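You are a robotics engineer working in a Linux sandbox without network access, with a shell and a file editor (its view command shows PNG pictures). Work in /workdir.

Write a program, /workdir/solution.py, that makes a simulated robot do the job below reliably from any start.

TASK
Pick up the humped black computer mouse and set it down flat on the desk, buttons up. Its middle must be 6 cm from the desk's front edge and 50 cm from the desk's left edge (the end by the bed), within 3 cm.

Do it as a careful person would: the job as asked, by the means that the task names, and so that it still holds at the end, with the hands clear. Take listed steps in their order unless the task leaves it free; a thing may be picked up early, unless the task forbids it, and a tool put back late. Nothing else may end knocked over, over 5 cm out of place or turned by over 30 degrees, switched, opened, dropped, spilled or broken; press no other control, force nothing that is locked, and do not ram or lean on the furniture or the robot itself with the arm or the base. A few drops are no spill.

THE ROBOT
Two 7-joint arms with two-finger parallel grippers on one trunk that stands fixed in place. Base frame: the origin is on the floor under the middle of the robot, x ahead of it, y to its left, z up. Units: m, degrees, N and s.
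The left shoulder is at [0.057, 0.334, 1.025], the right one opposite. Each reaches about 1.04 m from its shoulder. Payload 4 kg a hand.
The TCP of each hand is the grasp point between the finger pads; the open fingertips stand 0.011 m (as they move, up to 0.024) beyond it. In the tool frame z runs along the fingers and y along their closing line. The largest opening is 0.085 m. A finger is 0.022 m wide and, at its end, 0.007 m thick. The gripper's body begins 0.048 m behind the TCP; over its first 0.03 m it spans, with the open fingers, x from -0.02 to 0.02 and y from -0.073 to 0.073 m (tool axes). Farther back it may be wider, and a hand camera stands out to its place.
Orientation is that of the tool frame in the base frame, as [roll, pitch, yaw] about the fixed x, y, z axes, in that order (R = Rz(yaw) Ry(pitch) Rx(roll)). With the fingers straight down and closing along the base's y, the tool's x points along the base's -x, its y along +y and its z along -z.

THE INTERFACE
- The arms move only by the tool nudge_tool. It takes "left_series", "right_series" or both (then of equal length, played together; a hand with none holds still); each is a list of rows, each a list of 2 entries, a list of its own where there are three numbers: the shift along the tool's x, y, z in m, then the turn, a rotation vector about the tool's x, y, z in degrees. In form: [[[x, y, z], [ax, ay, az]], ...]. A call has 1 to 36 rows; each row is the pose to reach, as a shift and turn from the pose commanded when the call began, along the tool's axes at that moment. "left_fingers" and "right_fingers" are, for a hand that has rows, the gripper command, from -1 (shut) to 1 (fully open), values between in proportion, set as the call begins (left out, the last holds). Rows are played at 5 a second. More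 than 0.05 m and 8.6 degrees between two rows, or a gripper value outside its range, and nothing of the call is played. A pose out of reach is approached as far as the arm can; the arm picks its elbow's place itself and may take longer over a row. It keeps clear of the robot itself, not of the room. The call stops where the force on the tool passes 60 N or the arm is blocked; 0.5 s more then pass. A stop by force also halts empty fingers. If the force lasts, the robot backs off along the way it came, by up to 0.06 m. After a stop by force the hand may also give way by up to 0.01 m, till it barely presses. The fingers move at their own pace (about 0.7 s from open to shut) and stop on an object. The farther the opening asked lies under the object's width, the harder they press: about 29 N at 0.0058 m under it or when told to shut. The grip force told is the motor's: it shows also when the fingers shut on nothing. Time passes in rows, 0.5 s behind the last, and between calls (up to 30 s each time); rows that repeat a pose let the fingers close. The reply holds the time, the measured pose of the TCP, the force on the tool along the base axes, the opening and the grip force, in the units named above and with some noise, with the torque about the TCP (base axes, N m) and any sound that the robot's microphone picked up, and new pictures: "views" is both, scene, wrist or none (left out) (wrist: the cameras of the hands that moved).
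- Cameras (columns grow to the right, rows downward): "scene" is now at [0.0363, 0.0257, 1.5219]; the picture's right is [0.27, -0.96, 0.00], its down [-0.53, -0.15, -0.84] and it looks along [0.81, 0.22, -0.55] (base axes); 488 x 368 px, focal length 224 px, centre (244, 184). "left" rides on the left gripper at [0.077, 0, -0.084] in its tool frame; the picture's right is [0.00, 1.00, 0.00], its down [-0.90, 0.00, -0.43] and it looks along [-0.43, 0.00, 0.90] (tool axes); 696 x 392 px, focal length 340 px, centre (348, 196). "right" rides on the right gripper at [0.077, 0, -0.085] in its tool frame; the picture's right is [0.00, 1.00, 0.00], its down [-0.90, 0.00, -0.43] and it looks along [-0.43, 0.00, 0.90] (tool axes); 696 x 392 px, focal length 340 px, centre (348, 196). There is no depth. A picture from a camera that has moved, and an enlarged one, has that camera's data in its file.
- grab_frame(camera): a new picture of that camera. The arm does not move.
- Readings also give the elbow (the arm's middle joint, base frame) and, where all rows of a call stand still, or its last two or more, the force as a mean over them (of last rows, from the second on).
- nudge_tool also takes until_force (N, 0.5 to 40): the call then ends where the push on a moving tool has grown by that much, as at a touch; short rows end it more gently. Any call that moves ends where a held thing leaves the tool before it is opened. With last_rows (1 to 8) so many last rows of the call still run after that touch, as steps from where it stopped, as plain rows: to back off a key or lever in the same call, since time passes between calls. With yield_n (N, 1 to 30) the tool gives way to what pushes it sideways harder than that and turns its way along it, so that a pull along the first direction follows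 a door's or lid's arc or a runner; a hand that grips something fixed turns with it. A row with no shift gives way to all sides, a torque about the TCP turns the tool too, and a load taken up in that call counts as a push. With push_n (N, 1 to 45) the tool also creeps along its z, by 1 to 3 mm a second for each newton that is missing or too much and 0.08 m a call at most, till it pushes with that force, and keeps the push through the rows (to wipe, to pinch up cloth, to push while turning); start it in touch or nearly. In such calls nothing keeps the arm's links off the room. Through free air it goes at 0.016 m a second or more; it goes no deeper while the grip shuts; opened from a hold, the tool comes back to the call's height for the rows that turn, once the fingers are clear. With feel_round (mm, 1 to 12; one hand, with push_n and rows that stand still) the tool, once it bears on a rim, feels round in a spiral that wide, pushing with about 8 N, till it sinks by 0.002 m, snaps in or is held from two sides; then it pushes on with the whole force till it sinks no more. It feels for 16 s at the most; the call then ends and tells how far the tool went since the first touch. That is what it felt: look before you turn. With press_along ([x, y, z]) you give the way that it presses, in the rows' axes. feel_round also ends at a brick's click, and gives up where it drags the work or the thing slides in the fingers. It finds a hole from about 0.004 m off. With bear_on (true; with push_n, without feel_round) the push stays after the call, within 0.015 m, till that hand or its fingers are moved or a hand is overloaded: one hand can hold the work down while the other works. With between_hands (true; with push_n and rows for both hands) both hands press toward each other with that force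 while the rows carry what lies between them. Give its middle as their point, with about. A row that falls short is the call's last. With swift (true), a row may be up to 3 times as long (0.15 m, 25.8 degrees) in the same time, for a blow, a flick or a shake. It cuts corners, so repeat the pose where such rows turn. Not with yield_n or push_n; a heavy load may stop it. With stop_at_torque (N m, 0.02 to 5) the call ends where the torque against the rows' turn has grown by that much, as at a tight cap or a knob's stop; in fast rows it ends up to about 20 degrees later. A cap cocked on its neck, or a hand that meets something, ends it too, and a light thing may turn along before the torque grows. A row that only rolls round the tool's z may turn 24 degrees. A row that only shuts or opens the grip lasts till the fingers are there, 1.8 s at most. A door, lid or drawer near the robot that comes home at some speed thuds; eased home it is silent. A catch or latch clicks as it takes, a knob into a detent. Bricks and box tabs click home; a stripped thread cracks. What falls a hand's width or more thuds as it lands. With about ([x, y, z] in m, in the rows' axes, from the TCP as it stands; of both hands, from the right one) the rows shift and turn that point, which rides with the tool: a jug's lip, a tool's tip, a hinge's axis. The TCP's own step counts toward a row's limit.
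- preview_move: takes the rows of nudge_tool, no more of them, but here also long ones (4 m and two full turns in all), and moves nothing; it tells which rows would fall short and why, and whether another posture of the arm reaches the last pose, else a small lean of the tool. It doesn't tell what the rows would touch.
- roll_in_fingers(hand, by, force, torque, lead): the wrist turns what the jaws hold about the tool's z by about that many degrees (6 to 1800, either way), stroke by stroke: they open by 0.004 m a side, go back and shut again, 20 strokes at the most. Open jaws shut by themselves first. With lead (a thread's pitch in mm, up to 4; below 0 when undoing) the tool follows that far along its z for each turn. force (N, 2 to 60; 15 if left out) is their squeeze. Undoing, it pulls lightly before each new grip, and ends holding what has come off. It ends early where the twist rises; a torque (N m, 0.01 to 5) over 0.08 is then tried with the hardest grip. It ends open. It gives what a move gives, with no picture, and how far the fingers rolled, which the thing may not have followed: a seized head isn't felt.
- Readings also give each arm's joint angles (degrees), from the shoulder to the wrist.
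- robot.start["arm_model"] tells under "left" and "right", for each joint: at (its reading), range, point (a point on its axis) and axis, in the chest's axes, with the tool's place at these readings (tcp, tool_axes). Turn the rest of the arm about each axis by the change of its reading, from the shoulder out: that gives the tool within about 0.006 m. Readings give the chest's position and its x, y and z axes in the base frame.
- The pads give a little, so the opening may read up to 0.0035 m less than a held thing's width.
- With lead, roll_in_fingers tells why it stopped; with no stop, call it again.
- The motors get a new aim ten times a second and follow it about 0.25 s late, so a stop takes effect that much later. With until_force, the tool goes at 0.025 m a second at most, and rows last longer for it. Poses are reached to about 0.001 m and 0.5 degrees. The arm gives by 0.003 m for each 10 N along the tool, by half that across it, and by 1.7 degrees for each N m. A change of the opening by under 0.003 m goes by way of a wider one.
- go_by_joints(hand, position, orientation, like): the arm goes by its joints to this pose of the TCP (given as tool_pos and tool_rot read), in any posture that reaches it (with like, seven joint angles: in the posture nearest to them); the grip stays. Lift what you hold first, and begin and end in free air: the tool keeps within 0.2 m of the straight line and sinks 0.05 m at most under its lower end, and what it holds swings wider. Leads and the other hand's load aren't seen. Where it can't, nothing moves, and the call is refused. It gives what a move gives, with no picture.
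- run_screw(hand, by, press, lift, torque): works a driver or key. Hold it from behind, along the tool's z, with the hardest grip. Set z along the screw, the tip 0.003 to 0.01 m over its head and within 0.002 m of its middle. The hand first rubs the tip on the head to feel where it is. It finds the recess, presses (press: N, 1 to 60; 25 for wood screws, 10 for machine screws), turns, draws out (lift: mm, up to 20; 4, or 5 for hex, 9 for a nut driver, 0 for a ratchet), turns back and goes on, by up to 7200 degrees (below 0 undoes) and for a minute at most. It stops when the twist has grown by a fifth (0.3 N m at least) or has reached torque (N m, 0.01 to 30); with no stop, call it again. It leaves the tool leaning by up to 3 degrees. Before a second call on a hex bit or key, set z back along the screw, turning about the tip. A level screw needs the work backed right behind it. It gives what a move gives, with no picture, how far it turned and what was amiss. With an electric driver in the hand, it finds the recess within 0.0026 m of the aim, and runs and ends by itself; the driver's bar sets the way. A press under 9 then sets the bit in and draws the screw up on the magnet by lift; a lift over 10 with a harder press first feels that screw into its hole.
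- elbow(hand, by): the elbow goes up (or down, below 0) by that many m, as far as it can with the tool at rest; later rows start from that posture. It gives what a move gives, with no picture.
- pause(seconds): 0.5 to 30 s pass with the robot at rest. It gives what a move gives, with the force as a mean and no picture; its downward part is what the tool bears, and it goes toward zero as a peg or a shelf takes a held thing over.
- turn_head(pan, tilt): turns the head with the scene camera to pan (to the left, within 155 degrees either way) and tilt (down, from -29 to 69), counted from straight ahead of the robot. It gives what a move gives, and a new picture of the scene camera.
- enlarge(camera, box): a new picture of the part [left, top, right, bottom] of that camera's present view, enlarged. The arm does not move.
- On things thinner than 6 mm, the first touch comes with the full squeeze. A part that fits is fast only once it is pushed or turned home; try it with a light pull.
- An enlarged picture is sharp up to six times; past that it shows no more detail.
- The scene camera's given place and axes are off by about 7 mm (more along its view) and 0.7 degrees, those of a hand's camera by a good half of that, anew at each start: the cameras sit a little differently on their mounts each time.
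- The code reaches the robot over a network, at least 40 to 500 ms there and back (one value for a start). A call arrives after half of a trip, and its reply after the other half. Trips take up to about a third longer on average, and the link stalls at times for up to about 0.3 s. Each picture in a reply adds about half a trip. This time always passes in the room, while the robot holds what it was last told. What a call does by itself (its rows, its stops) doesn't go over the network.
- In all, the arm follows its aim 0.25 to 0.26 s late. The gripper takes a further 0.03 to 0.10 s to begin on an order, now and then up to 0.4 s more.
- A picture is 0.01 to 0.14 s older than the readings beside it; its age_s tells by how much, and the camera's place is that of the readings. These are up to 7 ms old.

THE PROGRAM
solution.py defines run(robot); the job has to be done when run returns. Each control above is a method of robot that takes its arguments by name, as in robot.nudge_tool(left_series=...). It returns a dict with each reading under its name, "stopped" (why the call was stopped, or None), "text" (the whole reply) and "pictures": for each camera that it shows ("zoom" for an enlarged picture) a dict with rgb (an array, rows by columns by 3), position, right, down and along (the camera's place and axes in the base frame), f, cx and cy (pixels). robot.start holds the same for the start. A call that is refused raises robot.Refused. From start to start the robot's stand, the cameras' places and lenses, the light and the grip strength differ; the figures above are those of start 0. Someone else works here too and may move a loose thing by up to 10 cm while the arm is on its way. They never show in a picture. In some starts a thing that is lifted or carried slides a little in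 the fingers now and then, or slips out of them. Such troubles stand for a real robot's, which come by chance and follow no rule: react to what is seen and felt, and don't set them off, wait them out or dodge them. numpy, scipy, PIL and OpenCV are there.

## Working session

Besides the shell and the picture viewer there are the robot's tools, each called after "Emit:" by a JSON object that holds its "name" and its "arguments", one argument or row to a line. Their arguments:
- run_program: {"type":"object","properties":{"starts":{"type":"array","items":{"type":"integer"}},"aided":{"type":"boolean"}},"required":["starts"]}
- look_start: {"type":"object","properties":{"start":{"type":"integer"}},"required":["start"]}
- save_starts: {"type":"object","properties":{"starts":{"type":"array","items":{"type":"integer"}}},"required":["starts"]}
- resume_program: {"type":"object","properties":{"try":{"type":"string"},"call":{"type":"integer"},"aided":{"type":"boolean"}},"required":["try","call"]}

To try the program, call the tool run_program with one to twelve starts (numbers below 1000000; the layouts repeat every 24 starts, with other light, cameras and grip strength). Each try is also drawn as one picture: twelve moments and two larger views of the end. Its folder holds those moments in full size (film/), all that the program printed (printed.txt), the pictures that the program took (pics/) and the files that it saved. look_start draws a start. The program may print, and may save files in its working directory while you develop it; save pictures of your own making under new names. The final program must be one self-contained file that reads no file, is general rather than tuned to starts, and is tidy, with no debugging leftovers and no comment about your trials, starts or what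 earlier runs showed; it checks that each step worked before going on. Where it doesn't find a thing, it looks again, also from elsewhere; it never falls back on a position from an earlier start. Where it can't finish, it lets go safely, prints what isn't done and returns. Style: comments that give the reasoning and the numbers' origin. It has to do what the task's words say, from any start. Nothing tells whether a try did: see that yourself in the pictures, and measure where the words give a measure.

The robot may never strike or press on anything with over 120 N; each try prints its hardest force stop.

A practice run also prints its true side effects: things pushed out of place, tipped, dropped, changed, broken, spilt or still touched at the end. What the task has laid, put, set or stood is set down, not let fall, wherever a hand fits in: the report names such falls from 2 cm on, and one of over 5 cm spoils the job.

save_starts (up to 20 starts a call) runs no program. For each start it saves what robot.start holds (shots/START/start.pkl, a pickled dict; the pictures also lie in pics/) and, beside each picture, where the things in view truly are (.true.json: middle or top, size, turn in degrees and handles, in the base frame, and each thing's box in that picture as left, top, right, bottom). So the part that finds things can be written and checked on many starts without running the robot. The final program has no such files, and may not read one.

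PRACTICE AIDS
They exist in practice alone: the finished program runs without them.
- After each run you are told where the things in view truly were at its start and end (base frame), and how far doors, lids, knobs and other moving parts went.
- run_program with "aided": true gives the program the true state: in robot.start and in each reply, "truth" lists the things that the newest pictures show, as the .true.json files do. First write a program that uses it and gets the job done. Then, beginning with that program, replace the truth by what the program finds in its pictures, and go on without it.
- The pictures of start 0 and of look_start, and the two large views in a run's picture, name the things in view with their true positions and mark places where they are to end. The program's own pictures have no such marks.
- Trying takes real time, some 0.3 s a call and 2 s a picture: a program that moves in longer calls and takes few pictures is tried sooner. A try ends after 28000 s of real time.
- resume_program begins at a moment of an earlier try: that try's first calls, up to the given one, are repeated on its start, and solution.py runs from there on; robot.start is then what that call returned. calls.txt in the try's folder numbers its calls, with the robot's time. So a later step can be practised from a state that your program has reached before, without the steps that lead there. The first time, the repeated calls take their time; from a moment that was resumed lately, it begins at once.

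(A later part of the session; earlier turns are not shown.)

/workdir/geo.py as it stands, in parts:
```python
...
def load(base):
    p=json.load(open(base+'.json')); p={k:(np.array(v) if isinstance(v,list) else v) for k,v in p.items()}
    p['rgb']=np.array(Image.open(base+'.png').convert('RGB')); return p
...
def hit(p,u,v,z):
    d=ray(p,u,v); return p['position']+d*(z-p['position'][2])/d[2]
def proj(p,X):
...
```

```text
truly, at the start (base frame, m): mouse middle [0.775, 0.08, 0.778], turned -90.0 degrees; desk top [0.85, -0.2, 0.76], turned -90.0 degrees; mouse button middle [0.749, 0.068, 0.79], slid to -0.0 (shut 0.0, open 0.002); connector pin middle [0.803, -0.217, 0.763], turned 10.0 degrees; 27 mm gear middle [0.8, -0.279, 0.764], turned 132.0 degrees; connector pin middle [0.793, -0.314, 0.763], turned 10.0 degrees; 104 mm model tyre middle [0.895, 0.305, 0.785], turned -80.0 degrees; model truck front left wheel middle [0.859, -0.184, 0.81], turned to -0.0 degrees (shut 0.0, open 360.0); connector pin middle [0.812, -0.322, 0.763], turned 10.0 degrees; connector pin middle [0.833, -0.239, 0.763], turned 107.0 degrees; 22 mm gear middle [0.826, -0.302, 0.764], turned 123.0 degrees
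truly, at the end (base frame, m): mouse middle [0.788, -0.1, 0.778], turned -98.0 degrees; desk top [0.85, -0.2, 0.76], turned -90.0 degrees; mouse button middle [0.761, -0.108, 0.79], slid to -0.0 (shut 0.0, open 0.002); model truck front left wheel middle [0.859, -0.184, 0.81], turned to -0.0 degrees (shut 0.0, open 360.0); connector pin middle [0.803, -0.217, 0.763], turned 10.0 degrees; memory stick middle [0.85, 0.023, 0.765], turned -12.0 degrees; connector pin middle [0.833, -0.239, 0.763], turned 107.0 degrees; 27 mm gear middle [0.8, -0.279, 0.764], turned 132.0 degrees; connector pin middle [0.926, -0.146, 0.763], turned 125.0 degrees; connector pin middle [0.793, -0.314, 0.763], turned 10.0 degrees; 22 mm gear middle [0.826, -0.302, 0.764], turned 123.0 degrees; 32 mm gear middle [0.873, -0.271, 0.764], turned 121.0 degrees; 27 mm gear middle [0.939, -0.178, 0.764], turned -98.0 degrees; connector pin middle [0.812, -0.322, 0.763], turned 10.0 degrees; 20 mm holed beam middle [0.866, -0.304, 0.764], turned 164.0 degrees; model truck front right wheel middle [0.997, -0.127, 0.81], turned to -0.0 degrees (shut 0.0, open 360.0)
truly, parts that move: mouse button slides from 0 (shut) to 2 (open) mm: -0 at the start, -0 to -0 on the way, -0 at the end; model truck front left wheel turns from 0 (shut) to 360 (open) degrees: -0 at the start, -0 to -0 on the way, -0 at the end; model truck front right wheel turns from 0 (shut) to 360 (open) degrees: -0 at the start, -0 to -0 on the way, -0 at the end; computer power button slides from 0 (shut) to 3 (open) mm: -0 at the start, -0 to -0 on the way, -0 at the end
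lookA 5.4 [0.6003, 0.2994, 1.0199] [-180.0, -44.7, -0.3] F [-0.1, -0.1, -0.4] w 0.0853 0.0 None [([0.775, 0.08, 0.778], -90.0, 0)] []
lookB 7.8 [0.5987, 0.1207, 1.0188] [-179.9, -45.0, -0.1] F [0.6, -0.3, 0.7] w 0.0853 0.0 None [([0.775, 0.08, 0.778], -90.0, 0)] []
hover 10.2 [0.7053, 0.0789, 0.8771] [-180.0, -45.0, 0.0] F [-0.2, -0.4, 0.1] w 0.0853 0.0 None [([0.775, 0.08, 0.778], -90.0, 0)] []
near 12.6 [0.76, 0.0806, 0.8195] [-179.9, -45.0, -0.1] F [0.1, -0.2, -0.2] w 0.0853 0.0 None [([0.775, 0.08, 0.778], -90.0, 0)] []
near2 14.4 [0.775, 0.0805, 0.7931] [180.0, -45.0, 0.0] F [-0.5, 0.0, -0.2] w 0.0853 0.1 None [([0.775, 0.08, 0.778], -90.0, 0)] []
touch 17.3 [0.7749, 0.0797, 0.7754] [180.0, -45.0, 0.0] F [-0.7, 0.2, 1.7] w 0.0853 0.5 stopped in row 9 (left hand): the force on the tool changed by as much as was asked; the commanded pose now lies on the row's line, as far along as the tool got [([0.775, 0.08, 0.778], -90.0, 0)] []
up 18.9 [0.7753, 0.0804, 0.7828] [180.0, -45.0, 0.0] F [-0.7, -0.6, -0.4] w 0.0853 0.1 None [([0.775, 0.08, 0.778], -90.0, 0)] []
shut 21.1 [0.7753, 0.0802, 0.7832] [179.9, -45.0, 0.1] F [0.8, -0.4, -1.0] w 0.0665 22.5 None [([0.775, 0.08, 0.778], -90.0, 0)] []
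lift 23.3 [0.7753, 0.08, 0.8179] [179.9, -45.0, 0.0] F [-1.1, 0.0, -0.6] w 0.0665 22.6 None [([0.775, 0.08, 0.813], -90.0, 0)] []
carry 26.7 [0.7895, -0.1, 0.8175] [-179.9, -45.1, -8.1] F [-0.1, -0.1, -1.1] w 0.0656 21.2 None [([0.786, -0.1, 0.811], -98.0, 5)] []
down 30.6 [0.7905, -0.1004, 0.7843] [-179.9, -45.0, -8.1] F [0.3, -0.5, -0.2] w 0.0656 21.7 stopped in row 14 (left hand): the force on the tool changed by as much as was asked; the commanded pose now lies on the row's line, as far along as the tool got [([0.788, -0.1, 0.778], -98.0, 1)] []
open 32.2 [0.7905, -0.1004, 0.7844] [-179.9, -45.0, -8.1] F [0.5, -0.1, 0.4] w 0.0853 0.1 None [([0.788, -0.1, 0.778], -98.0, 0)] []
away 34.9 [0.719, -0.0996, 0.8852] [-179.9, -45.1, -8.1] F [-0.5, -0.6, 0.5] w 0.0853 0.0 None [([0.788, -0.1, 0.778], -98.0, 0)] []

start 11: the program ran to its end; ended at 33 s after 14 calls; force stops 0; side effects: none; picture: runs/006_start11/film.png
truly, at the start (base frame, m): mouse middle [0.825, 0.08, 0.778], turned -90.0 degrees; desk top [0.9, -0.2, 0.76], turned -90.0 degrees
truly, at the end (base frame, m): mouse middle [0.842, -0.1, 0.778], turned -98.0 degrees; desk top [0.9, -0.2, 0.76], turned -90.0 degrees; mouse button middle [0.815, -0.109, 0.79], slid to -0.0 (shut 0.0, open 0.002); model truck front left wheel middle [0.909, -0.184, 0.81], turned to -0.0 degrees (shut 0.0, open 360.0); connector pin middle [0.853, -0.217, 0.763], turned 10.0 degrees; memory stick middle [0.9, 0.023, 0.765], turned -12.0 degrees; connector pin middle [0.883, -0.239, 0.763], turned 107.0 degrees; 27 mm gear middle [0.85, -0.279, 0.764], turned 132.0 degrees; connector pin middle [0.976, -0.146, 0.763], turned 125.0 degrees; connector pin middle [0.843, -0.314, 0.763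], turned 10.0 degrees; 22 mm gear middle [0.876, -0.302, 0.764], turned 123.0 degrees; 32 mm gear middle [0.923, -0.271, 0.764], turned 121.0 degrees; 27 mm gear middle [0.989, -0.178, 0.764], turned -98.0 degrees; connector pin middle [0.862, -0.322, 0.763], turned 10.0 degrees; 20 mm holed beam middle [0.916, -0.304, 0.764], turned 164.0 degrees; model truck front right wheel middle [1.047, -0.127, 0.81], turned to -0.0 degrees (shut 0.0, open 360.0)
truly, parts that move: mouse button slides from 0 (shut) to 2 (open) mm: -0 at the start, -0 to -0 on the way, -0 at the end; model truck front left wheel turns from 0 (shut) to 360 (open) degrees: -0 at the start, -0 to -0 on the way, -0 at the end; model truck front right wheel turns from 0 (shut) to 360 (open) degrees: -0 at the start, -0 to -0 on the way, -0 at the end; computer power button slides from 0 (shut) to 3 (open) mm: -0 at the start, -0 to -0 on the way, -0 at the end
lookA 5.8 [0.5985, 0.2999, 1.0149] [179.8, -44.8, 0.0] F [-0.4, -0.7, 0.0] w 0.0853 0.0 None [([0.825, 0.08, 0.778], -90.0, 0)] []
lookB 8.0 [0.6022, 0.1182, 1.0237] [-179.7, -44.8, -0.1] F [-0.1, -0.2, -0.1] w 0.0853 0.1 None [([0.825, 0.08, 0.778], -90.0, 0)] []
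hover 10.4 [0.7554, 0.0798, 0.8782] [180.0, -45.1, 0.0] F [-1.5, 0.7, -0.6] w 0.0853 0.1 None [([0.825, 0.08, 0.778], -90.0, 0)] []
near 12.5 [0.812, 0.08, 0.8171] [180.0, -45.1, 0.0] F [-0.2, -0.1, -0.6] w 0.0853 0.1 None [([0.825, 0.08, 0.778], -90.0, 0)] []
near2 14.0 [0.8236, 0.0807, 0.7935] [-179.9, -45.1, -0.1] F [0.3, 0.1, -0.7] w 0.0853 0.0 None [([0.825, 0.08, 0.778], -90.0, 0)] []
touch 16.9 [0.8246, 0.0815, 0.7754] [180.0, -45.1, -0.1] F [0.0, -0.2, 0.8] w 0.0853 0.1 stopped in row 9 (left hand): the force on the tool changed by as much as was asked; the commanded pose now lies on the row's line, as far along as the tool got [([0.825, 0.08, 0.778], -90.0, 0)] []
up 18.2 [0.8237, 0.0806, 0.7823] [-179.9, -44.7, 0.0] F [-0.9, -0.1, 0.6] w 0.0853 0.0 None [([0.825, 0.08, 0.778], -90.0, 0)] []
shut 20.2 [0.8236, 0.0806, 0.7825] [-179.8, -44.7, -0.1] F [-0.1, 0.6, 0.0] w 0.0656 34.6 None [([0.825, 0.081, 0.778], -89.0, 0)] []
lift 22.1 [0.8235, 0.0819, 0.8181] [-179.9, -44.8, 0.0] F [0.0, 0.3, -1.9] w 0.0656 34.8 None [([0.825, 0.082, 0.814], -89.0, 0)] []
carry 25.3 [0.8389, -0.1006, 0.8177] [179.9, -45.4, -7.9] F [-0.5, 0.9, -0.8] w 0.0656 34.5 None [([0.84, -0.101, 0.813], -97.0, 1)] []
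down 29.0 [0.8409, -0.1001, 0.7827] [179.9, -44.9, -8.0] F [1.2, 0.0, 0.3] w 0.0656 34.7 stopped in row 14 (left hand): the force on the tool changed by as much as was asked; the commanded pose now lies on the row's line, as far along as the tool got [([0.842, -0.1, 0.778], -98.0, 0)] []
open 30.6 [0.8409, -0.1001, 0.7827] [179.9, -44.9, -7.9] F [0.4, -0.3, 0.0] w 0.0853 0.0 None [([0.842, -0.1, 0.778], -98.0, 0)] []
away 33.1 [0.7707, -0.0991, 0.8824] [179.8, -44.9, -7.9] F [-0.1, -0.7, 0.2] w 0.0853 0.0 None [([0.842, -0.1, 0.778], -98.0, 0)] []

start 12: the program ran to its end; ended at 30 s after 14 calls; force stops 0; side effects: none; picture: runs/006_start12/film.png
truly, at the start (base frame, m): mouse middle [0.825, 0.13, 0.778], turned -90.0 degrees; desk top [0.9, -0.15, 0.76], turned -90.0 degrees; connector pin middle [0.853, -0.167, 0.763], turned 10.0 degrees; 27 mm gear middle [0.85, -0.229, 0.764], turned 132.0 degrees; connector pin middle [0.843, -0.264, 0.763], turned 10.0 degrees; connector pin middle [0.862, -0.272, 0.763], turned 10.0 degrees; connector pin middle [0.883, -0.189, 0.763], turned 107.0 degrees; 22 mm gear middle [0.876, -0.252, 0.764], turned 123.0 degrees; model truck front left wheel middle [0.909, -0.134, 0.81], turned to -0.0 degrees (shut 0.0, open 360.0); 40 mm holed beam middle [0.86, -0.323, 0.764], turned 153.0 degrees; 30 mm holed beam middle [0.872, -0.297, 0.764], turned -69.0 degrees; 40 mm holed beam middle [0.846, -0.39, 0.764], turned 99.0 degrees
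truly, at the end (base frame, m): mouse middle [0.841, -0.05, 0.778], turned -98.0 degrees; desk top [0.9, -0.15, 0.76], turned -90.0 degrees; mouse button middle [0.813, -0.058, 0.79], slid to -0.0 (shut 0.0, open 0.002); model truck front left wheel middle [0.909, -0.134, 0.81], turned to -0.0 degrees (shut 0.0, open 360.0); connector pin middle [0.853, -0.167, 0.763], turned 10.0 degrees; memory stick middle [0.9, 0.073, 0.765], turned -12.0 degrees; connector pin middle [0.883, -0.189, 0.763], turned 107.0 degrees; 27 mm gear middle [0.85, -0.229, 0.764], turned 132.0 degrees; connector pin middle [0.976, -0.096, 0.763], turned 125.0 degrees; connector pin middle [0.843, -0.264, 0.763], turned 10.0 degrees; 22 mm gear middle [0.876, -0.252, 0.764], turned 123.0 degrees; 32 mm gear middle [0.923, -0.221, 0.764], turned 121.0 degrees; 27 mm gear middle [0.989, -0.128, 0.764], turned -98.0 degrees; connector pin middle [0.862, -0.272, 0.763], turned 10.0 degrees; 20 mm holed beam middle [0.916, -0.254, 0.764], turned 164.0 degrees; model truck front right wheel middle [1.048, -0.077, 0.81], turned to -0.0 degrees (shut 0.0, open 360.0)
truly, parts that move: model truck front left wheel turns from 0 (shut) to 360 (open) degrees: -0 at the start, -0 to -0 on the way, -0 at the end; mouse button slides from 0 (shut) to 2 (open) mm: -0 at the start, -0 to -0 on the way, -0 at the end; model truck front right wheel turns from 0 (shut) to 360 (open) degrees: -0 at the start, -0 to -0 on the way, -0 at the end; computer power button slides from 0 (shut) to 3 (open) mm: -0 at the start, -0 to -0 on the way, -0 at the end
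lookA 5.2 [0.5992, 0.3003, 1.021] [-180.0, -44.9, -0.2] F [0.3, 0.0, 0.4] w 0.0853 0.0 None [([0.825, 0.13, 0.778], -90.0, 0)] []
lookB 7.2 [0.6001, 0.1217, 1.0191] [179.8, -44.9, 0.4] F [0.7, 1.2, 0.2] w 0.0853 0.0 None [([0.825, 0.13, 0.778], -90.0, 0)] []
hover 9.3 [0.7552, 0.1287, 0.8785] [-179.8, -45.1, -0.2] F [-0.2, -0.5, 0.0] w 0.0853 0.0 None [([0.825, 0.13, 0.778], -90.0, 0)] []
near 11.2 [0.8107, 0.1293, 0.818] [179.6, -45.1, 0.3] F [0.1, -0.7, 1.3] w 0.0853 0.0 None [([0.825, 0.13, 0.778], -90.0, 0)] []
near2 12.6 [0.8256, 0.1304, 0.7942] [-179.8, -45.1, -0.1] F [0.3, -0.2, 0.1] w 0.0853 0.1 None [([0.825, 0.13, 0.778], -90.0, 0)] []
touch 15.2 [0.8255, 0.1301, 0.7754] [-179.9, -45.1, 0.0] F [0.3, 0.2, 1.4] w 0.0853 0.0 stopped in row 9 (left hand): the force on the tool changed by as much as was asked; the commanded pose now lies on the row's line, as far along as the tool got [([0.825, 0.13, 0.778], -90.0, 0)] []
up 16.3 [0.8255, 0.1305, 0.7831] [179.8, -44.8, 0.1] F [-0.3, -0.2, 0.1] w 0.0853 0.1 None [([0.825, 0.13, 0.778], -90.0, 0)] []
shut 18.1 [0.8252, 0.1303, 0.783] [179.9, -44.8, 0.1] F [-0.6, -0.2, -1.0] w 0.0661 22.5 None [([0.825, 0.13, 0.778], -90.0, 0)] []
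lift 19.9 [0.8259, 0.1298, 0.8174] [179.9, -44.8, 0.1] F [0.2, 0.4, -1.1] w 0.0661 21.8 None [([0.826, 0.13, 0.813], -90.0, 0)] []
carry 22.8 [0.8377, -0.0503, 0.8184] [-179.8, -45.3, -8.1] F [-0.8, 0.2, -2.1] w 0.0661 21.9 None [([0.838, -0.05, 0.813], -98.0, 1)] []
down 26.6 [0.8406, -0.0497, 0.7828] [179.9, -44.8, -7.9] F [0.7, -1.4, 0.7] w 0.0661 21.5 stopped in row 15 (left hand): the force on the tool changed by as much as was asked; the commanded pose now lies on the row's line, as far along as the tool got [([0.841, -0.05, 0.778], -98.0, 0)] []
open 27.7 [0.8396, -0.05, 0.7831] [179.9, -44.8, -7.9] F [0.3, -0.4, 0.1] w 0.0849 0.1 None [([0.841, -0.05, 0.778], -98.0, 0)] []
away 30.1 [0.7688, -0.0488, 0.8822] [179.9, -44.8, -7.9] F [-0.3, 0.4, -0.3] w 0.0849 0.1 None [([0.841, -0.05, 0.778], -98.0, 0)] []

start 13: the program ran to its end; ended at 30 s after 14 calls; force stops 0; side effects: none; picture: runs/006_start13/film.png
truly, at the start (base frame, m): mouse middle [0.775, 0.08, 0.778], turned -90.0 degrees; desk top [0.85, -0.2, 0.76], turned -90.0 degrees; connector pin middle [0.793, -0.314, 0.763], turned 10.0 degrees; 27 mm gear middle [0.8, -0.279, 0.764], turned 132.0 degrees; connector pin middle [0.803, -0.217, 0.763], turned 10.0 degrees; connector pin middle [0.812, -0.322, 0.763], turned 10.0 degrees; 22 mm gear middle [0.826, -0.302, 0.764], turned 123.0 degrees; 40 mm holed beam middle [0.81, -0.373, 0.764], turned 153.0 degrees; connector pin middle [0.833, -0.239, 0.763], turned 107.0 degrees; 30 mm holed beam middle [0.822, -0.347, 0.764], turned -69.0 degrees; model truck front left wheel middle [0.859, -0.184, 0.81], turned to -0.0 degrees (shut 0.0, open 360.0); 40 mm holed beam middle [0.796, -0.44, 0.764], turned 99.0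 degrees; 17 mm gear middle [0.853, -0.332, 0.764], turned 10.0 degrees; mouse button middle [0.749, 0.068, 0.79], slid to -0.0 (shut 0.0, open 0.002); 32 mm gear middle [0.832, -0.41, 0.764], turned -68.0 degrees
truly, at the end (base frame, m): mouse middle [0.79, -0.101, 0.778], turned -99.0 degrees; desk top [0.85, -0.2, 0.76], turned -90.0 degrees; mouse button middle [0.763, -0.109, 0.79], slid to -0.0 (shut 0.0, open 0.002); model truck front left wheel middle [0.859, -0.184, 0.81], turned to -0.0 degrees (shut 0.0, open 360.0); connector pin middle [0.803, -0.217, 0.763], turned 10.0 degrees; connector pin middle [0.833, -0.239, 0.763], turned 107.0 degrees; memory stick middle [0.85, 0.023, 0.765], turned -12.0 degrees; 27 mm gear middle [0.8, -0.279, 0.764], turned 132.0 degrees; connector pin middle [0.926, -0.146, 0.763], turned 125.0 degrees; connector pin middle [0.793, -0.314, 0.763], turned 10.0 degrees; 22 mm gear middle [0.826, -0.302, 0.764], turned 123.0 degrees; 32 mm gear middle [0.873, -0.271, 0.764], turned 121.0 degrees; 27 mm gear middle [0.939, -0.178, 0.764], turned -98.0 degrees; connector pin middle [0.812, -0.322, 0.763], turned 10.0 degrees; 20 mm holed beam middle [0.866, -0.304, 0.764], turned 164.0 degrees; model truck front right wheel middle [0.998, -0.127, 0.81], turned to -0.0 degrees (shut 0.0, open 360.0)
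truly, parts that move: model truck front left wheel turns from 0 (shut) to 360 (open) degrees: -0 at the start, -0 to -0 on the way, -0 at the end; mouse button slides from 0 (shut) to 2 (open) mm: -0 at the start, -0 to -0 on the way, -0 at the end; model truck front right wheel turns from 0 (shut) to 360 (open) degrees: -0 at the start, -0 to -0 on the way, -0 at the end; computer power button slides from 0 (shut) to 3 (open) mm: -0 at the start, -0 to -0 on the way, -0 at the end
lookA 5.7 [0.6005, 0.299, 1.0199] [179.8, -44.7, -0.3] F [0.1, -0.2, 0.1] w 0.0851 0.0 None [([0.775, 0.08, 0.778], -90.0, 0)] []
lookB 7.8 [0.5987, 0.1186, 1.0183] [-179.8, -45.3, -0.2] F [-0.2, -0.1, -0.3] w 0.0851 0.1 None [([0.775, 0.08, 0.778], -90.0, 0)] []
hover 9.7 [0.7065, 0.0824, 0.8789] [179.9, -45.0, 0.3] F [-0.3, -0.4, -0.4] w 0.0851 0.0 None [([0.775, 0.08, 0.778], -90.0, 0)] []
near 11.6 [0.7605, 0.0788, 0.8169] [179.9, -45.0, -0.2] F [-0.2, -0.5, -0.4] w 0.0851 0.0 None [([0.775, 0.08, 0.778], -90.0, 0)] []
near2 13.0 [0.774, 0.0793, 0.7938] [180.0, -44.8, -0.1] F [-0.4, -0.4, 0.3] w 0.0851 0.1 None [([0.775, 0.08, 0.778], -90.0, 0)] []
touch 15.3 [0.775, 0.0789, 0.7754] [180.0, -44.8, -0.1] F [-0.5, -0.5, 1.4] w 0.0851 0.4 stopped in row 8 (left hand): the force on the tool changed by as much as was asked; the commanded pose now lies on the row's line, as far along as the tool got [([0.775, 0.08, 0.778], -90.0, 0)] []
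up 16.5 [0.7752, 0.0801, 0.7835] [179.9, -45.3, 0.5] F [0.7, -0.8, 0.1] w 0.0851 0.1 None [([0.775, 0.08, 0.778], -90.0, 0)] []
shut 18.3 [0.775, 0.0801, 0.7834] [-180.0, -45.3, 0.4] F [-0.5, -0.5, 0.3] w 0.0662 41.0 None [([0.775, 0.08, 0.778], -90.0, 0)] []
lift 20.0 [0.7754, 0.0795, 0.8193] [-179.9, -44.8, -0.2] F [-0.8, 0.4, -1.3] w 0.0662 40.1 None [([0.776, 0.079, 0.814], -91.0, 1)] []
carry 22.9 [0.7901, -0.0983, 0.8173] [-179.9, -45.1, -8.2] F [-0.8, -0.3, -1.5] w 0.0662 40.6 None [([0.79, -0.098, 0.812], -99.0, 0)] []
down 26.4 [0.7903, -0.1011, 0.7832] [-179.9, -45.1, -8.2] F [0.1, -0.4, 0.5] w 0.0662 41.0 stopped in row 14 (left hand): the force on the tool changed by as much as was asked; the commanded pose now lies on the row's line, as far along as the tool got [([0.791, -0.101, 0.778], -99.0, 0)] []
open 27.5 [0.7896, -0.1011, 0.7832] [-179.9, -45.1, -8.2] F [-0.4, 0.4, -0.4] w 0.0853 0.1 None [([0.79, -0.101, 0.778], -99.0, 0)] []
away 29.9 [0.7211, -0.1017, 0.8834] [-179.9, -45.1, -8.2] F [0.3, 0.2, 0.1] w 0.0853 0.1 None [([0.79, -0.101, 0.778], -99.0, 0)] []
```

```bash
cd /workdir; cut -c1-260 runs/006_start4/printed.txt | head -12; python3 - <<'E'
import pickle,numpy as np
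from PIL import Image,ImageDraw
L=pickle.load(open('runs/006_start4/log.pkl','rb'))
sel=[L[i] for i in (0,2,3,7,8,9,10,11,12)]
W=Image.new('RGB',(522*3,294*3))
for i,l in enumerate(sel):
    im=Image.fromarray(l['pic']['rgb']).resize((522,294)); ImageDraw.Draw(im).text((3,3),l['tag'],fill=(0,255,255)); W.paste(im,(522*(i%3),294*(i//3)))
W.save('pics/a.png')
W=Image.new('RGB',(464*4,261*3))
for i,s in enumerate([1,3,4,5,6,7,8,9,10,11,12,13]):
    l=pickle.load(open(f'runs/006_start{s}/log.pkl','rb'))[0]
    W.paste(Image.fromarray(l['pic']['rgb']).resize((464,261)),(464*(i%4),261*(i//4)))
W.save('pics/b.png')
E
```

```text
lookA 5.7 [0.5996, 0.2995, 1.0197] [-179.9, -44.8, -0.4] F [0.9, 0.1, 0.0] w 0.085 0.0 None [([0.775, 0.08, 0.778], -90.0, 0)] []
lookB 7.7 [0.6008, 0.1187, 1.0214] [180.0, -44.9, 0.2] F [-0.1, 0.3, -1.1] w 0.085 0.0 None [([0.775, 0.08, 0.778], -90.0, 0)] []
hover 9.5 [0.7043, 0.0801, 0.8768] [179.9, -45.3, 0.0] F [0.3, 0.0, -0.6] w 0.085 0.0 None [([0.775, 0.08, 0.778], -90.0, 0)] []
near 11.3 [0.7621, 0.08, 0.8182] [-180.0, -45.2, 0.0] F [0.1, 0.1, -0.5] w 0.085 0.1 None [([0.775, 0.08, 0.778], -90.0, 0)] []
near2 12.6 [0.7743, 0.0799, 0.7931] [-179.6, -44.6, -0.3] F [0.6, 0.6, 1.2] w 0.085 0.0 None [([0.775, 0.08, 0.778], -90.0, 0)] []
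touch 15.0 [0.7748, 0.08, 0.7753] [179.9, -45.0, 0.0] F [-0.9, -0.9, 0.9] w 0.085 0.8 stopped in row 9 (left hand): the force on the tool changed by as much as was asked; the commanded pose now lies on the row's line, as far along as the tool got [([0.775, 0.0
up 16.1 [0.7745, 0.0801, 0.7825] [179.9, -45.0, 0.0] F [-0.2, 0.1, -0.6] w 0.085 0.1 None [([0.775, 0.08, 0.778], -90.0, 0)] []
shut 17.8 [0.7746, 0.0797, 0.7827] [179.8, -45.0, 0.1] F [-0.5, 0.8, 1.0] w 0.0661 34.5 None [([0.775, 0.08, 0.778], -90.0, 0)] []
lift 19.4 [0.7742, 0.0803, 0.8181] [179.8, -45.0, 0.1] F [0.2, -0.3, -1.6] w 0.0661 34.7 None [([0.775, 0.08, 0.814], -90.0, 0)] []
carry 22.1 [0.7883, -0.0805, 0.8189] [-179.7, -45.2, -7.3] F [-0.9, -0.2, 1.1] w 0.0 28.3 stopped in row 11 (left hand): the held thing left the tool; the commanded pose is now the measured one [([0.806, -0.083, 0.778], -103.0, 0)] []
open 23.5 [0.789, -0.0785, 0.8188] [-179.6, -45.2, -7.3] F [0.3, -0.4, 0.1] w 0.0847 0.1 None [([0.806, -0.084, 0.778], -103.0, 0)] []
away 25.7 [0.7194, -0.0785, 0.9194] [-179.6, -45.2, -7.3] F [0.0, 0.0, 0.2] w 0.0847 0.0 None [([0.806, -0.084, 0.778], -103.0, 0)] []
```

View /workdir/pics/a.png

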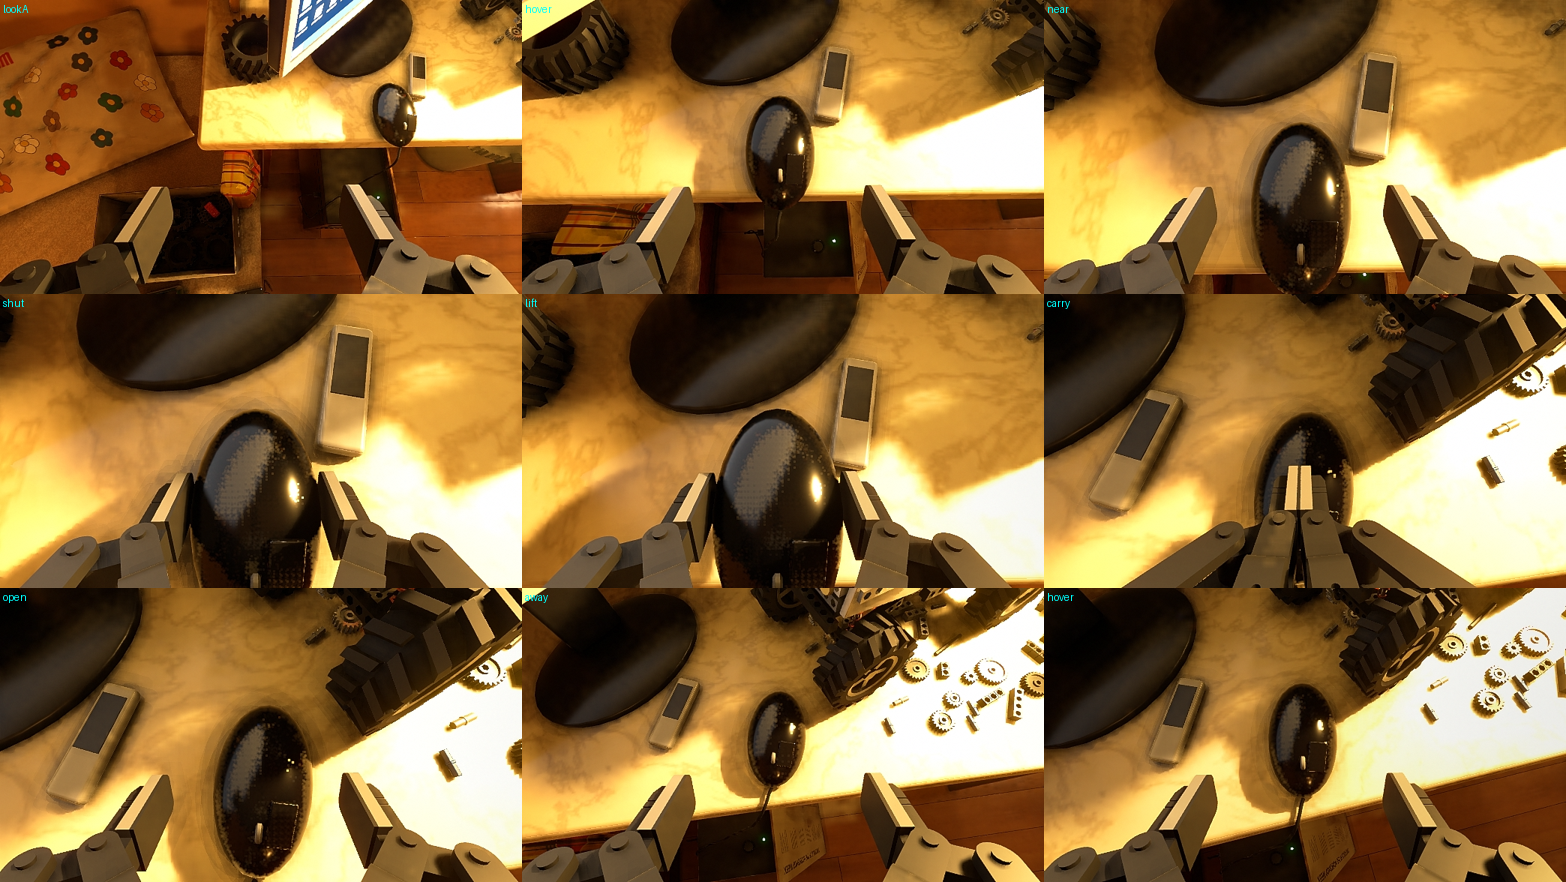

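View /workdir/pics/b.png

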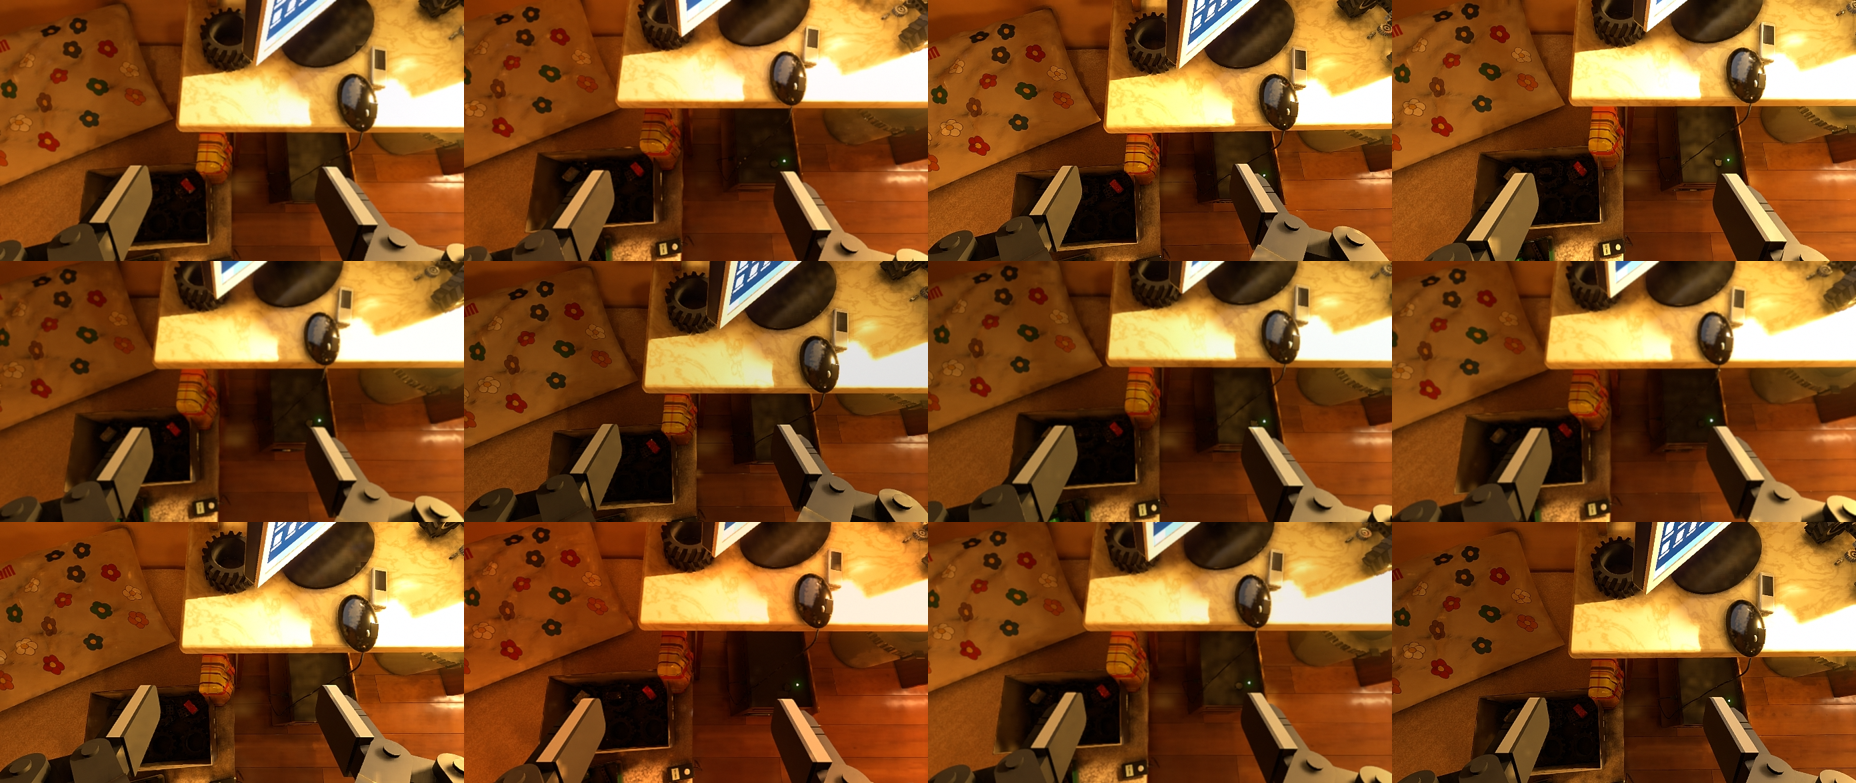

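```bash
cd /workdir; cp solution.py aided_v1.py; cat > vis.py <<'E'
import numpy as np, cv2
from scipy import ndimage
from scipy.optimize import least_squares
UP=np.array([0,0,1.0])
HALF=np.array([0.057,0.033,0.019]); MID=0.017

def heading(yaw):
    return np.array([np.cos(yaw),np.sin(yaw),0.0])
def project(pic,points):
    d=np.asarray(points)-pic['position']
    depth=np.maximum(d@pic['along'],1e-3)
    return np.stack([pic['cx']+pic['f']*(d@pic['right'])/depth,pic['cy']+pic['f']*(d@pic['down'])/depth],-1)
def lightness(pic):
    g=cv2.GaussianBlur(pic['rgb'][...,1].astype(np.float32),(0,0),0.8)
    return g
def sample(image,px):
    return ndimage.map_coordinates(image,[px[...,1]-0.5,px[...,0]-0.5],order=1,mode='constant',cval=np.nan)
def outline(pic,x,y,yaw,z,half=HALF,n=90):
    ax=np.c_[heading(yaw),heading(yaw+np.pi/2),UP]*half
    c=np.array([x,y,z]); eye=np.linalg.solve(ax,pic['position']-c); d=np.linalg.norm(eye); e=eye/d
    u=np.cross(e,[0,1,0]);u/=np.linalg.norm(u);v=np.cross(e,u)
    t=np.linspace(0,2*np.pi,n,endpoint=False)[:,None]
    rim=e/d+np.sqrt(1-1/d**2)*(np.cos(t)*u+np.sin(t)*v)
    px=project(pic,c+rim@ax.T)
    tan=np.roll(px,-1,0)-np.roll(px,1,0); nor=np.c_[tan[:,1],-tan[:,0]]; nor/=np.linalg.norm(nor,axis=1)[:,None]
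    nor*=np.sign(np.sum(nor*(px-px.mean(0))))
    return px,nor
def edges(pic,g,px,nor,scale,reach):
    s=np.arange(-reach-0.004,reach+0.004,0.0003)
    prof=sample(g,px[:,None]+nor[:,None]*(s*scale)[None,:,None])
    L=np.log(prof+25)
    k=4
    step=L[:,2*k:]-L[:,:-2*k]; s2=s[k:-k]
    step=np.nan_to_num(step,nan=-1); step[:,np.abs(s2)>reach]=-1
    i=np.argmax(step,1); st=step[np.arange(len(px)),i]
    return px+nor*(s2[i]*scale)[:,None],st
E
cat > fitshape.py <<'E'
from vis import *
import pickle,glob
D=[]
for f in sorted(glob.glob('runs/006_start*/log.pkl')):
    for l in pickle.load(open(f,'rb')):
        if l['tag'] in('lookA','lookB','hover','near','away','up') and l['mouse']:
            pic=l['pic'];c=l['mouse']['centre'];q=np.array([c[0],c[1],np.radians(l['mouse']['yaw']+90)]);g=lightness(pic)
            sc=pic['f']/((np.array(c)-pic['position'])@pic['along'])
            for reach in (0.009,0.005,0.003):
                px,nor=outline(pic,*q,0.76+MID); e,st=edges(pic,g,px,nor,sc,reach); ok=st>0.3
                res=lambda q:np.sum((outline(pic,*q,0.76+MID)[0]-e)*nor,1)[ok]/sc*1000
                q=least_squares(res,q,loss='cauchy',f_scale=1.0,x_scale=[.001,.001,.02]).x
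            r=res(q)
            D.append((f,l['tag'],pic,e,nor,ok,sc,q,c,l['mouse']['yaw']+90,np.mean(np.abs(r)<1.5)*ok.mean(),np.median(r)))
for tag in ('lookA','lookB','hover','near','up','away'):
    E=np.array([[(d[7][0]-d[8][0])*1000,(d[7][1]-d[8][1])*1000,np.degrees(d[7][2])-d[9],d[10],d[11]] for d in D if d[1]==tag])
    print(tag,'mean',E.mean(0).round(2),'sd',E.std(0).round(2),'max',np.abs(E).max(0).round(2),'min q',E[:,3].min().round(2))
from PIL import Image
ims=[]
for d in D[:6]:
    im=cv2.resize(d[2]['rgb'],None,fx=2,fy=2,interpolation=cv2.INTER_CUBIC); px,_=outline(d[2],*d[7],0.76+MID)
    for p,e,o in zip(px,d[3],d[5]):
        cv2.circle(im,tuple((p*2).astype(int)),1,(0,255,255),-1)
        if o: cv2.circle(im,tuple((e*2).astype(int)),1,(255,0,0),-1)
    c=(px.mean(0)*2).astype(int); im=np.pad(im,((300,300),(300,300),(0,0))); ims.append(im[c[1]+50:c[1]+550,c[0]+50:c[0]+550])
Image.fromarray(np.vstack([np.hstack(ims[:3]),np.hstack(ims[3:])])).save('pics/a.png')
E
python3 fitshape.py
```

```text
lookA mean [-2.13  2.89 -3.82  0.6   0.65] sd [3.38 4.49 3.46 0.11 0.32] max [ 6.76 10.31  7.45  0.91  1.13] min q 0.5
lookB mean [-0.33 -0.08 -1.6   0.61  0.46] sd [2.59 3.38 4.25 0.1  0.25] max [6.25 8.12 6.62 0.91 0.95] min q 0.52
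hover mean [-1.96 -0.69 -0.51  0.55  0.25] sd [3.19 2.76 4.94 0.12 0.15] max [6.61 7.14 7.02 0.91 0.55] min q 0.4
near mean [-4.31  0.68 -0.48  0.49  0.15] sd [2.23 2.6  6.77 0.07 0.05] max [ 8.83  6.11 13.93  0.69  0.25] min q 0.43
up mean [-4.31 -0.78  2.22  0.41  0.16] sd [2.26 3.2  7.69 0.06 0.15] max [ 8.69  5.52 14.33  0.56  0.44] min q 0.32
away mean [ 0.09  0.42 -1.41  0.59  0.39] sd [2.42 2.32 5.08 0.12 0.27] max [5.36 4.84 7.11 0.97 1.14] min q 0.49
```

View /workdir/pics/a.png

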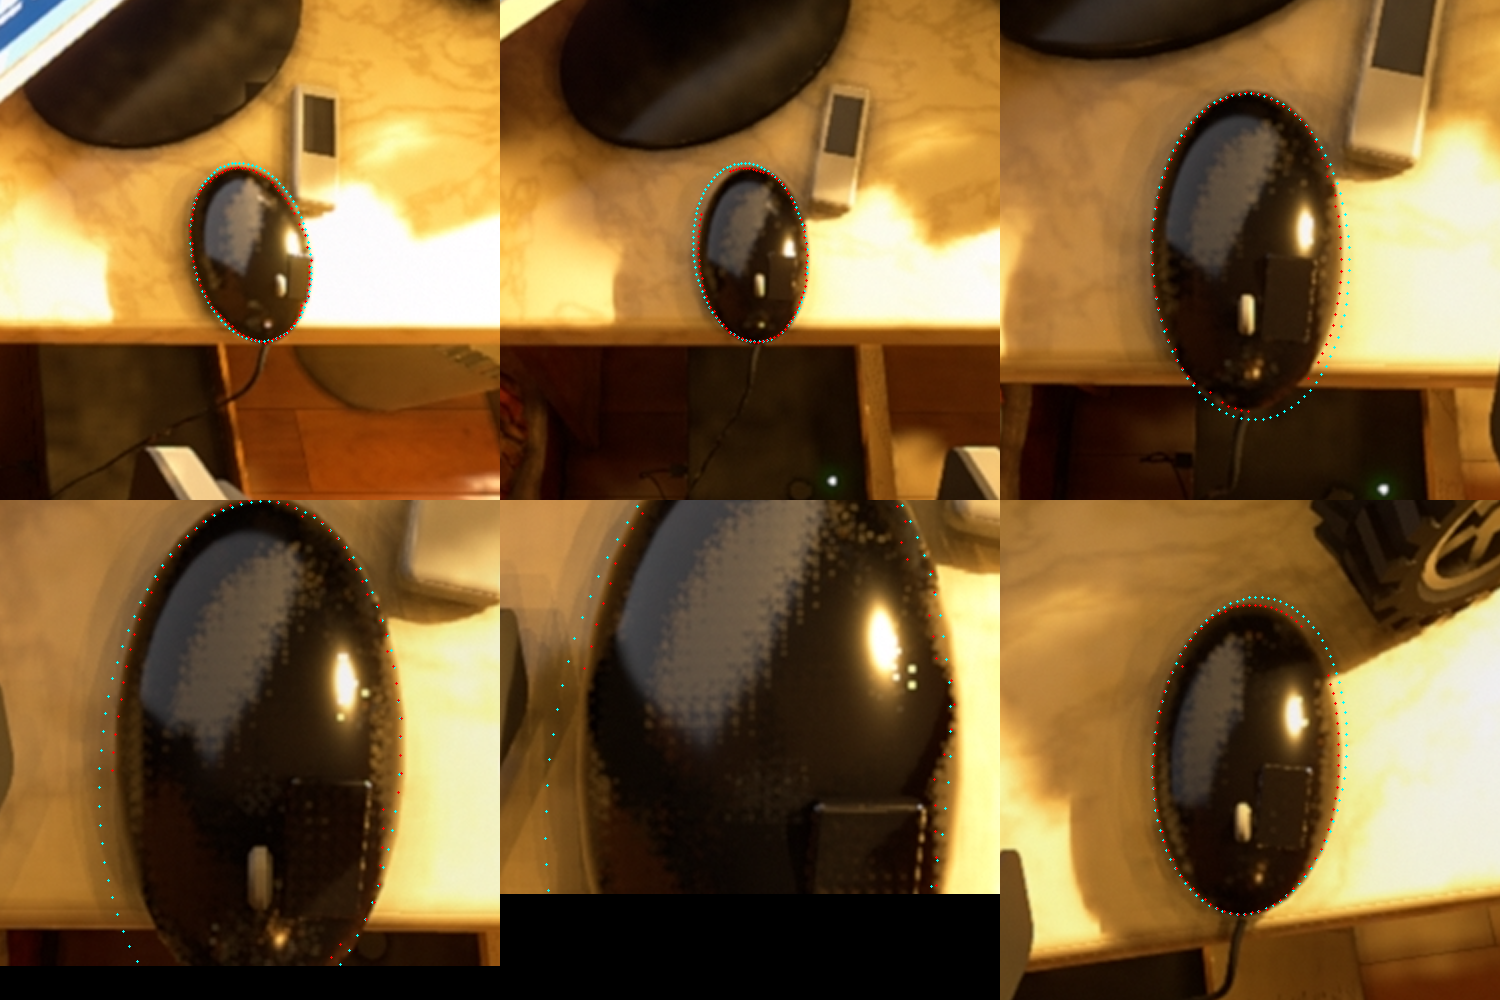

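```bash
cd /workdir; cat > fitshape2.py <<'E'
from vis import *
import pickle,glob
D=[]
for f in sorted(glob.glob('runs/006_start*/log.pkl')):
    for l in pickle.load(open(f,'rb')):
        if l['tag'] in('lookA','lookB','hover','near','away','up') and l['mouse']:
            c=l['mouse']['centre'];pic=l['pic']
            D.append(dict(f=f,tag=l['tag'],pic=pic,c=c,yaw=l['mouse']['yaw']+90,q=np.array([c[0],c[1],np.radians(l['mouse']['yaw']+90)]),g=lightness(pic),sc=pic['f']/((np.array(c)-pic['position'])@pic['along'])))
S=np.array([0.055,0.031,0.019,0.016])
for it,reach in enumerate((0.009,0.006,0.004,0.004,0.004,0.004)):
    for d in D:
        px,nor=outline(d['pic'],*d['q'],0.76+S[3],S[:3]); e,st=edges(d['pic'],d['g'],px,nor,d['sc'],reach); ok=st>0.25
        d.update(e=e,nor=nor,ok=ok)
    def res(d,q,S): return np.sum((outline(d['pic'],*q,0.76+S[3],S[:3])[0]-d['e'])*d['nor'],1)[d['ok']]/d['sc']*1000
    for k in range(3):
        for d in D: d['q']=least_squares(lambda q:res(d,q,S),d['q'],loss='cauchy',f_scale=1.5,x_scale=[.001,.001,.02]).x
        if it>0: S=least_squares(lambda S:np.concatenate([res(d,d['q'],S) for d in D]),S,loss='cauchy',f_scale=1.0,x_scale=0.001).x
    print(S)
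for tag in ('lookA','lookB','hover','near','up','away'):
    E=np.array([[(d['q'][0]-d['c'][0])*1000,(d['q'][1]-d['c'][1])*1000,np.degrees(d['q'][2])-d['yaw'],np.mean(np.abs(res(d,d['q'],S))<1.5)*d['ok'].mean(),np.median(res(d,d['q'],S))] for d in D if d['tag']==tag])
    print(tag,'mean',E.mean(0).round(2),'sd',E.std(0).round(2),'max',np.abs(E).max(0).round(2),'min q',E[:,3].min().round(2))
    if tag in('hover','up'): print(E[:,1].round(1))
E
python3 fitshape2.py
```

```text
[0.055 0.031 0.019 0.016]
[0.05390875 0.03069056 0.02292779 0.01538252]
[0.05377513 0.03071235 0.0233207  0.01506096]
[0.05382338 0.03073452 0.02335271 0.01475273]
[0.05388194 0.03076841 0.02331409 0.01446325]
[0.05393225 0.03081151 0.02327768 0.01416504]
lookA mean [-1.3   2.26  1.14  0.93  0.06] sd [2.79 4.76 0.95 0.1  0.47] max [ 7.39 11.47  3.49  0.99  0.92] min q 0.59
lookB mean [-2.05  0.63  0.2   0.95 -0.28] sd [2.77 3.18 0.82 0.11 0.46] max [8.77 6.56 2.69 1.   1.28] min q 0.6
hover mean [-0.26  0.67 -0.7   0.79 -0.06] sd [2.44 2.62 1.74 0.1  0.57] max [5.8  4.64 5.97 0.92 0.97] min q 0.62
[-2.6 -4.6  4.4 -1.2  0.2  0.8  3.8  3.9  2.2  2.4 -1.3  1.5 -0.7]
near mean [ 0.29 -0.04  1.34  0.65  0.15] sd [2.23 2.21 2.94 0.09 0.47] max [4.54 4.31 8.95 0.79 0.66] min q 0.46
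up mean [0.01 0.5  0.   0.51 0.14] sd [2.35 2.21 3.12 0.07 0.3 ] max [4.91 4.43 5.67 0.64 0.71] min q 0.39
[-1.2 -4.   4.4  0.2 -1.   0.5  0.7  0.7  0.3  4.2  0.8  2.4 -1.7]
away mean [-0.73  0.66 -0.06  0.84 -0.22] sd [2.14 2.64 1.34 0.13 0.6 ] max [5.36 5.38 2.91 0.96 1.15] min q 0.58
```

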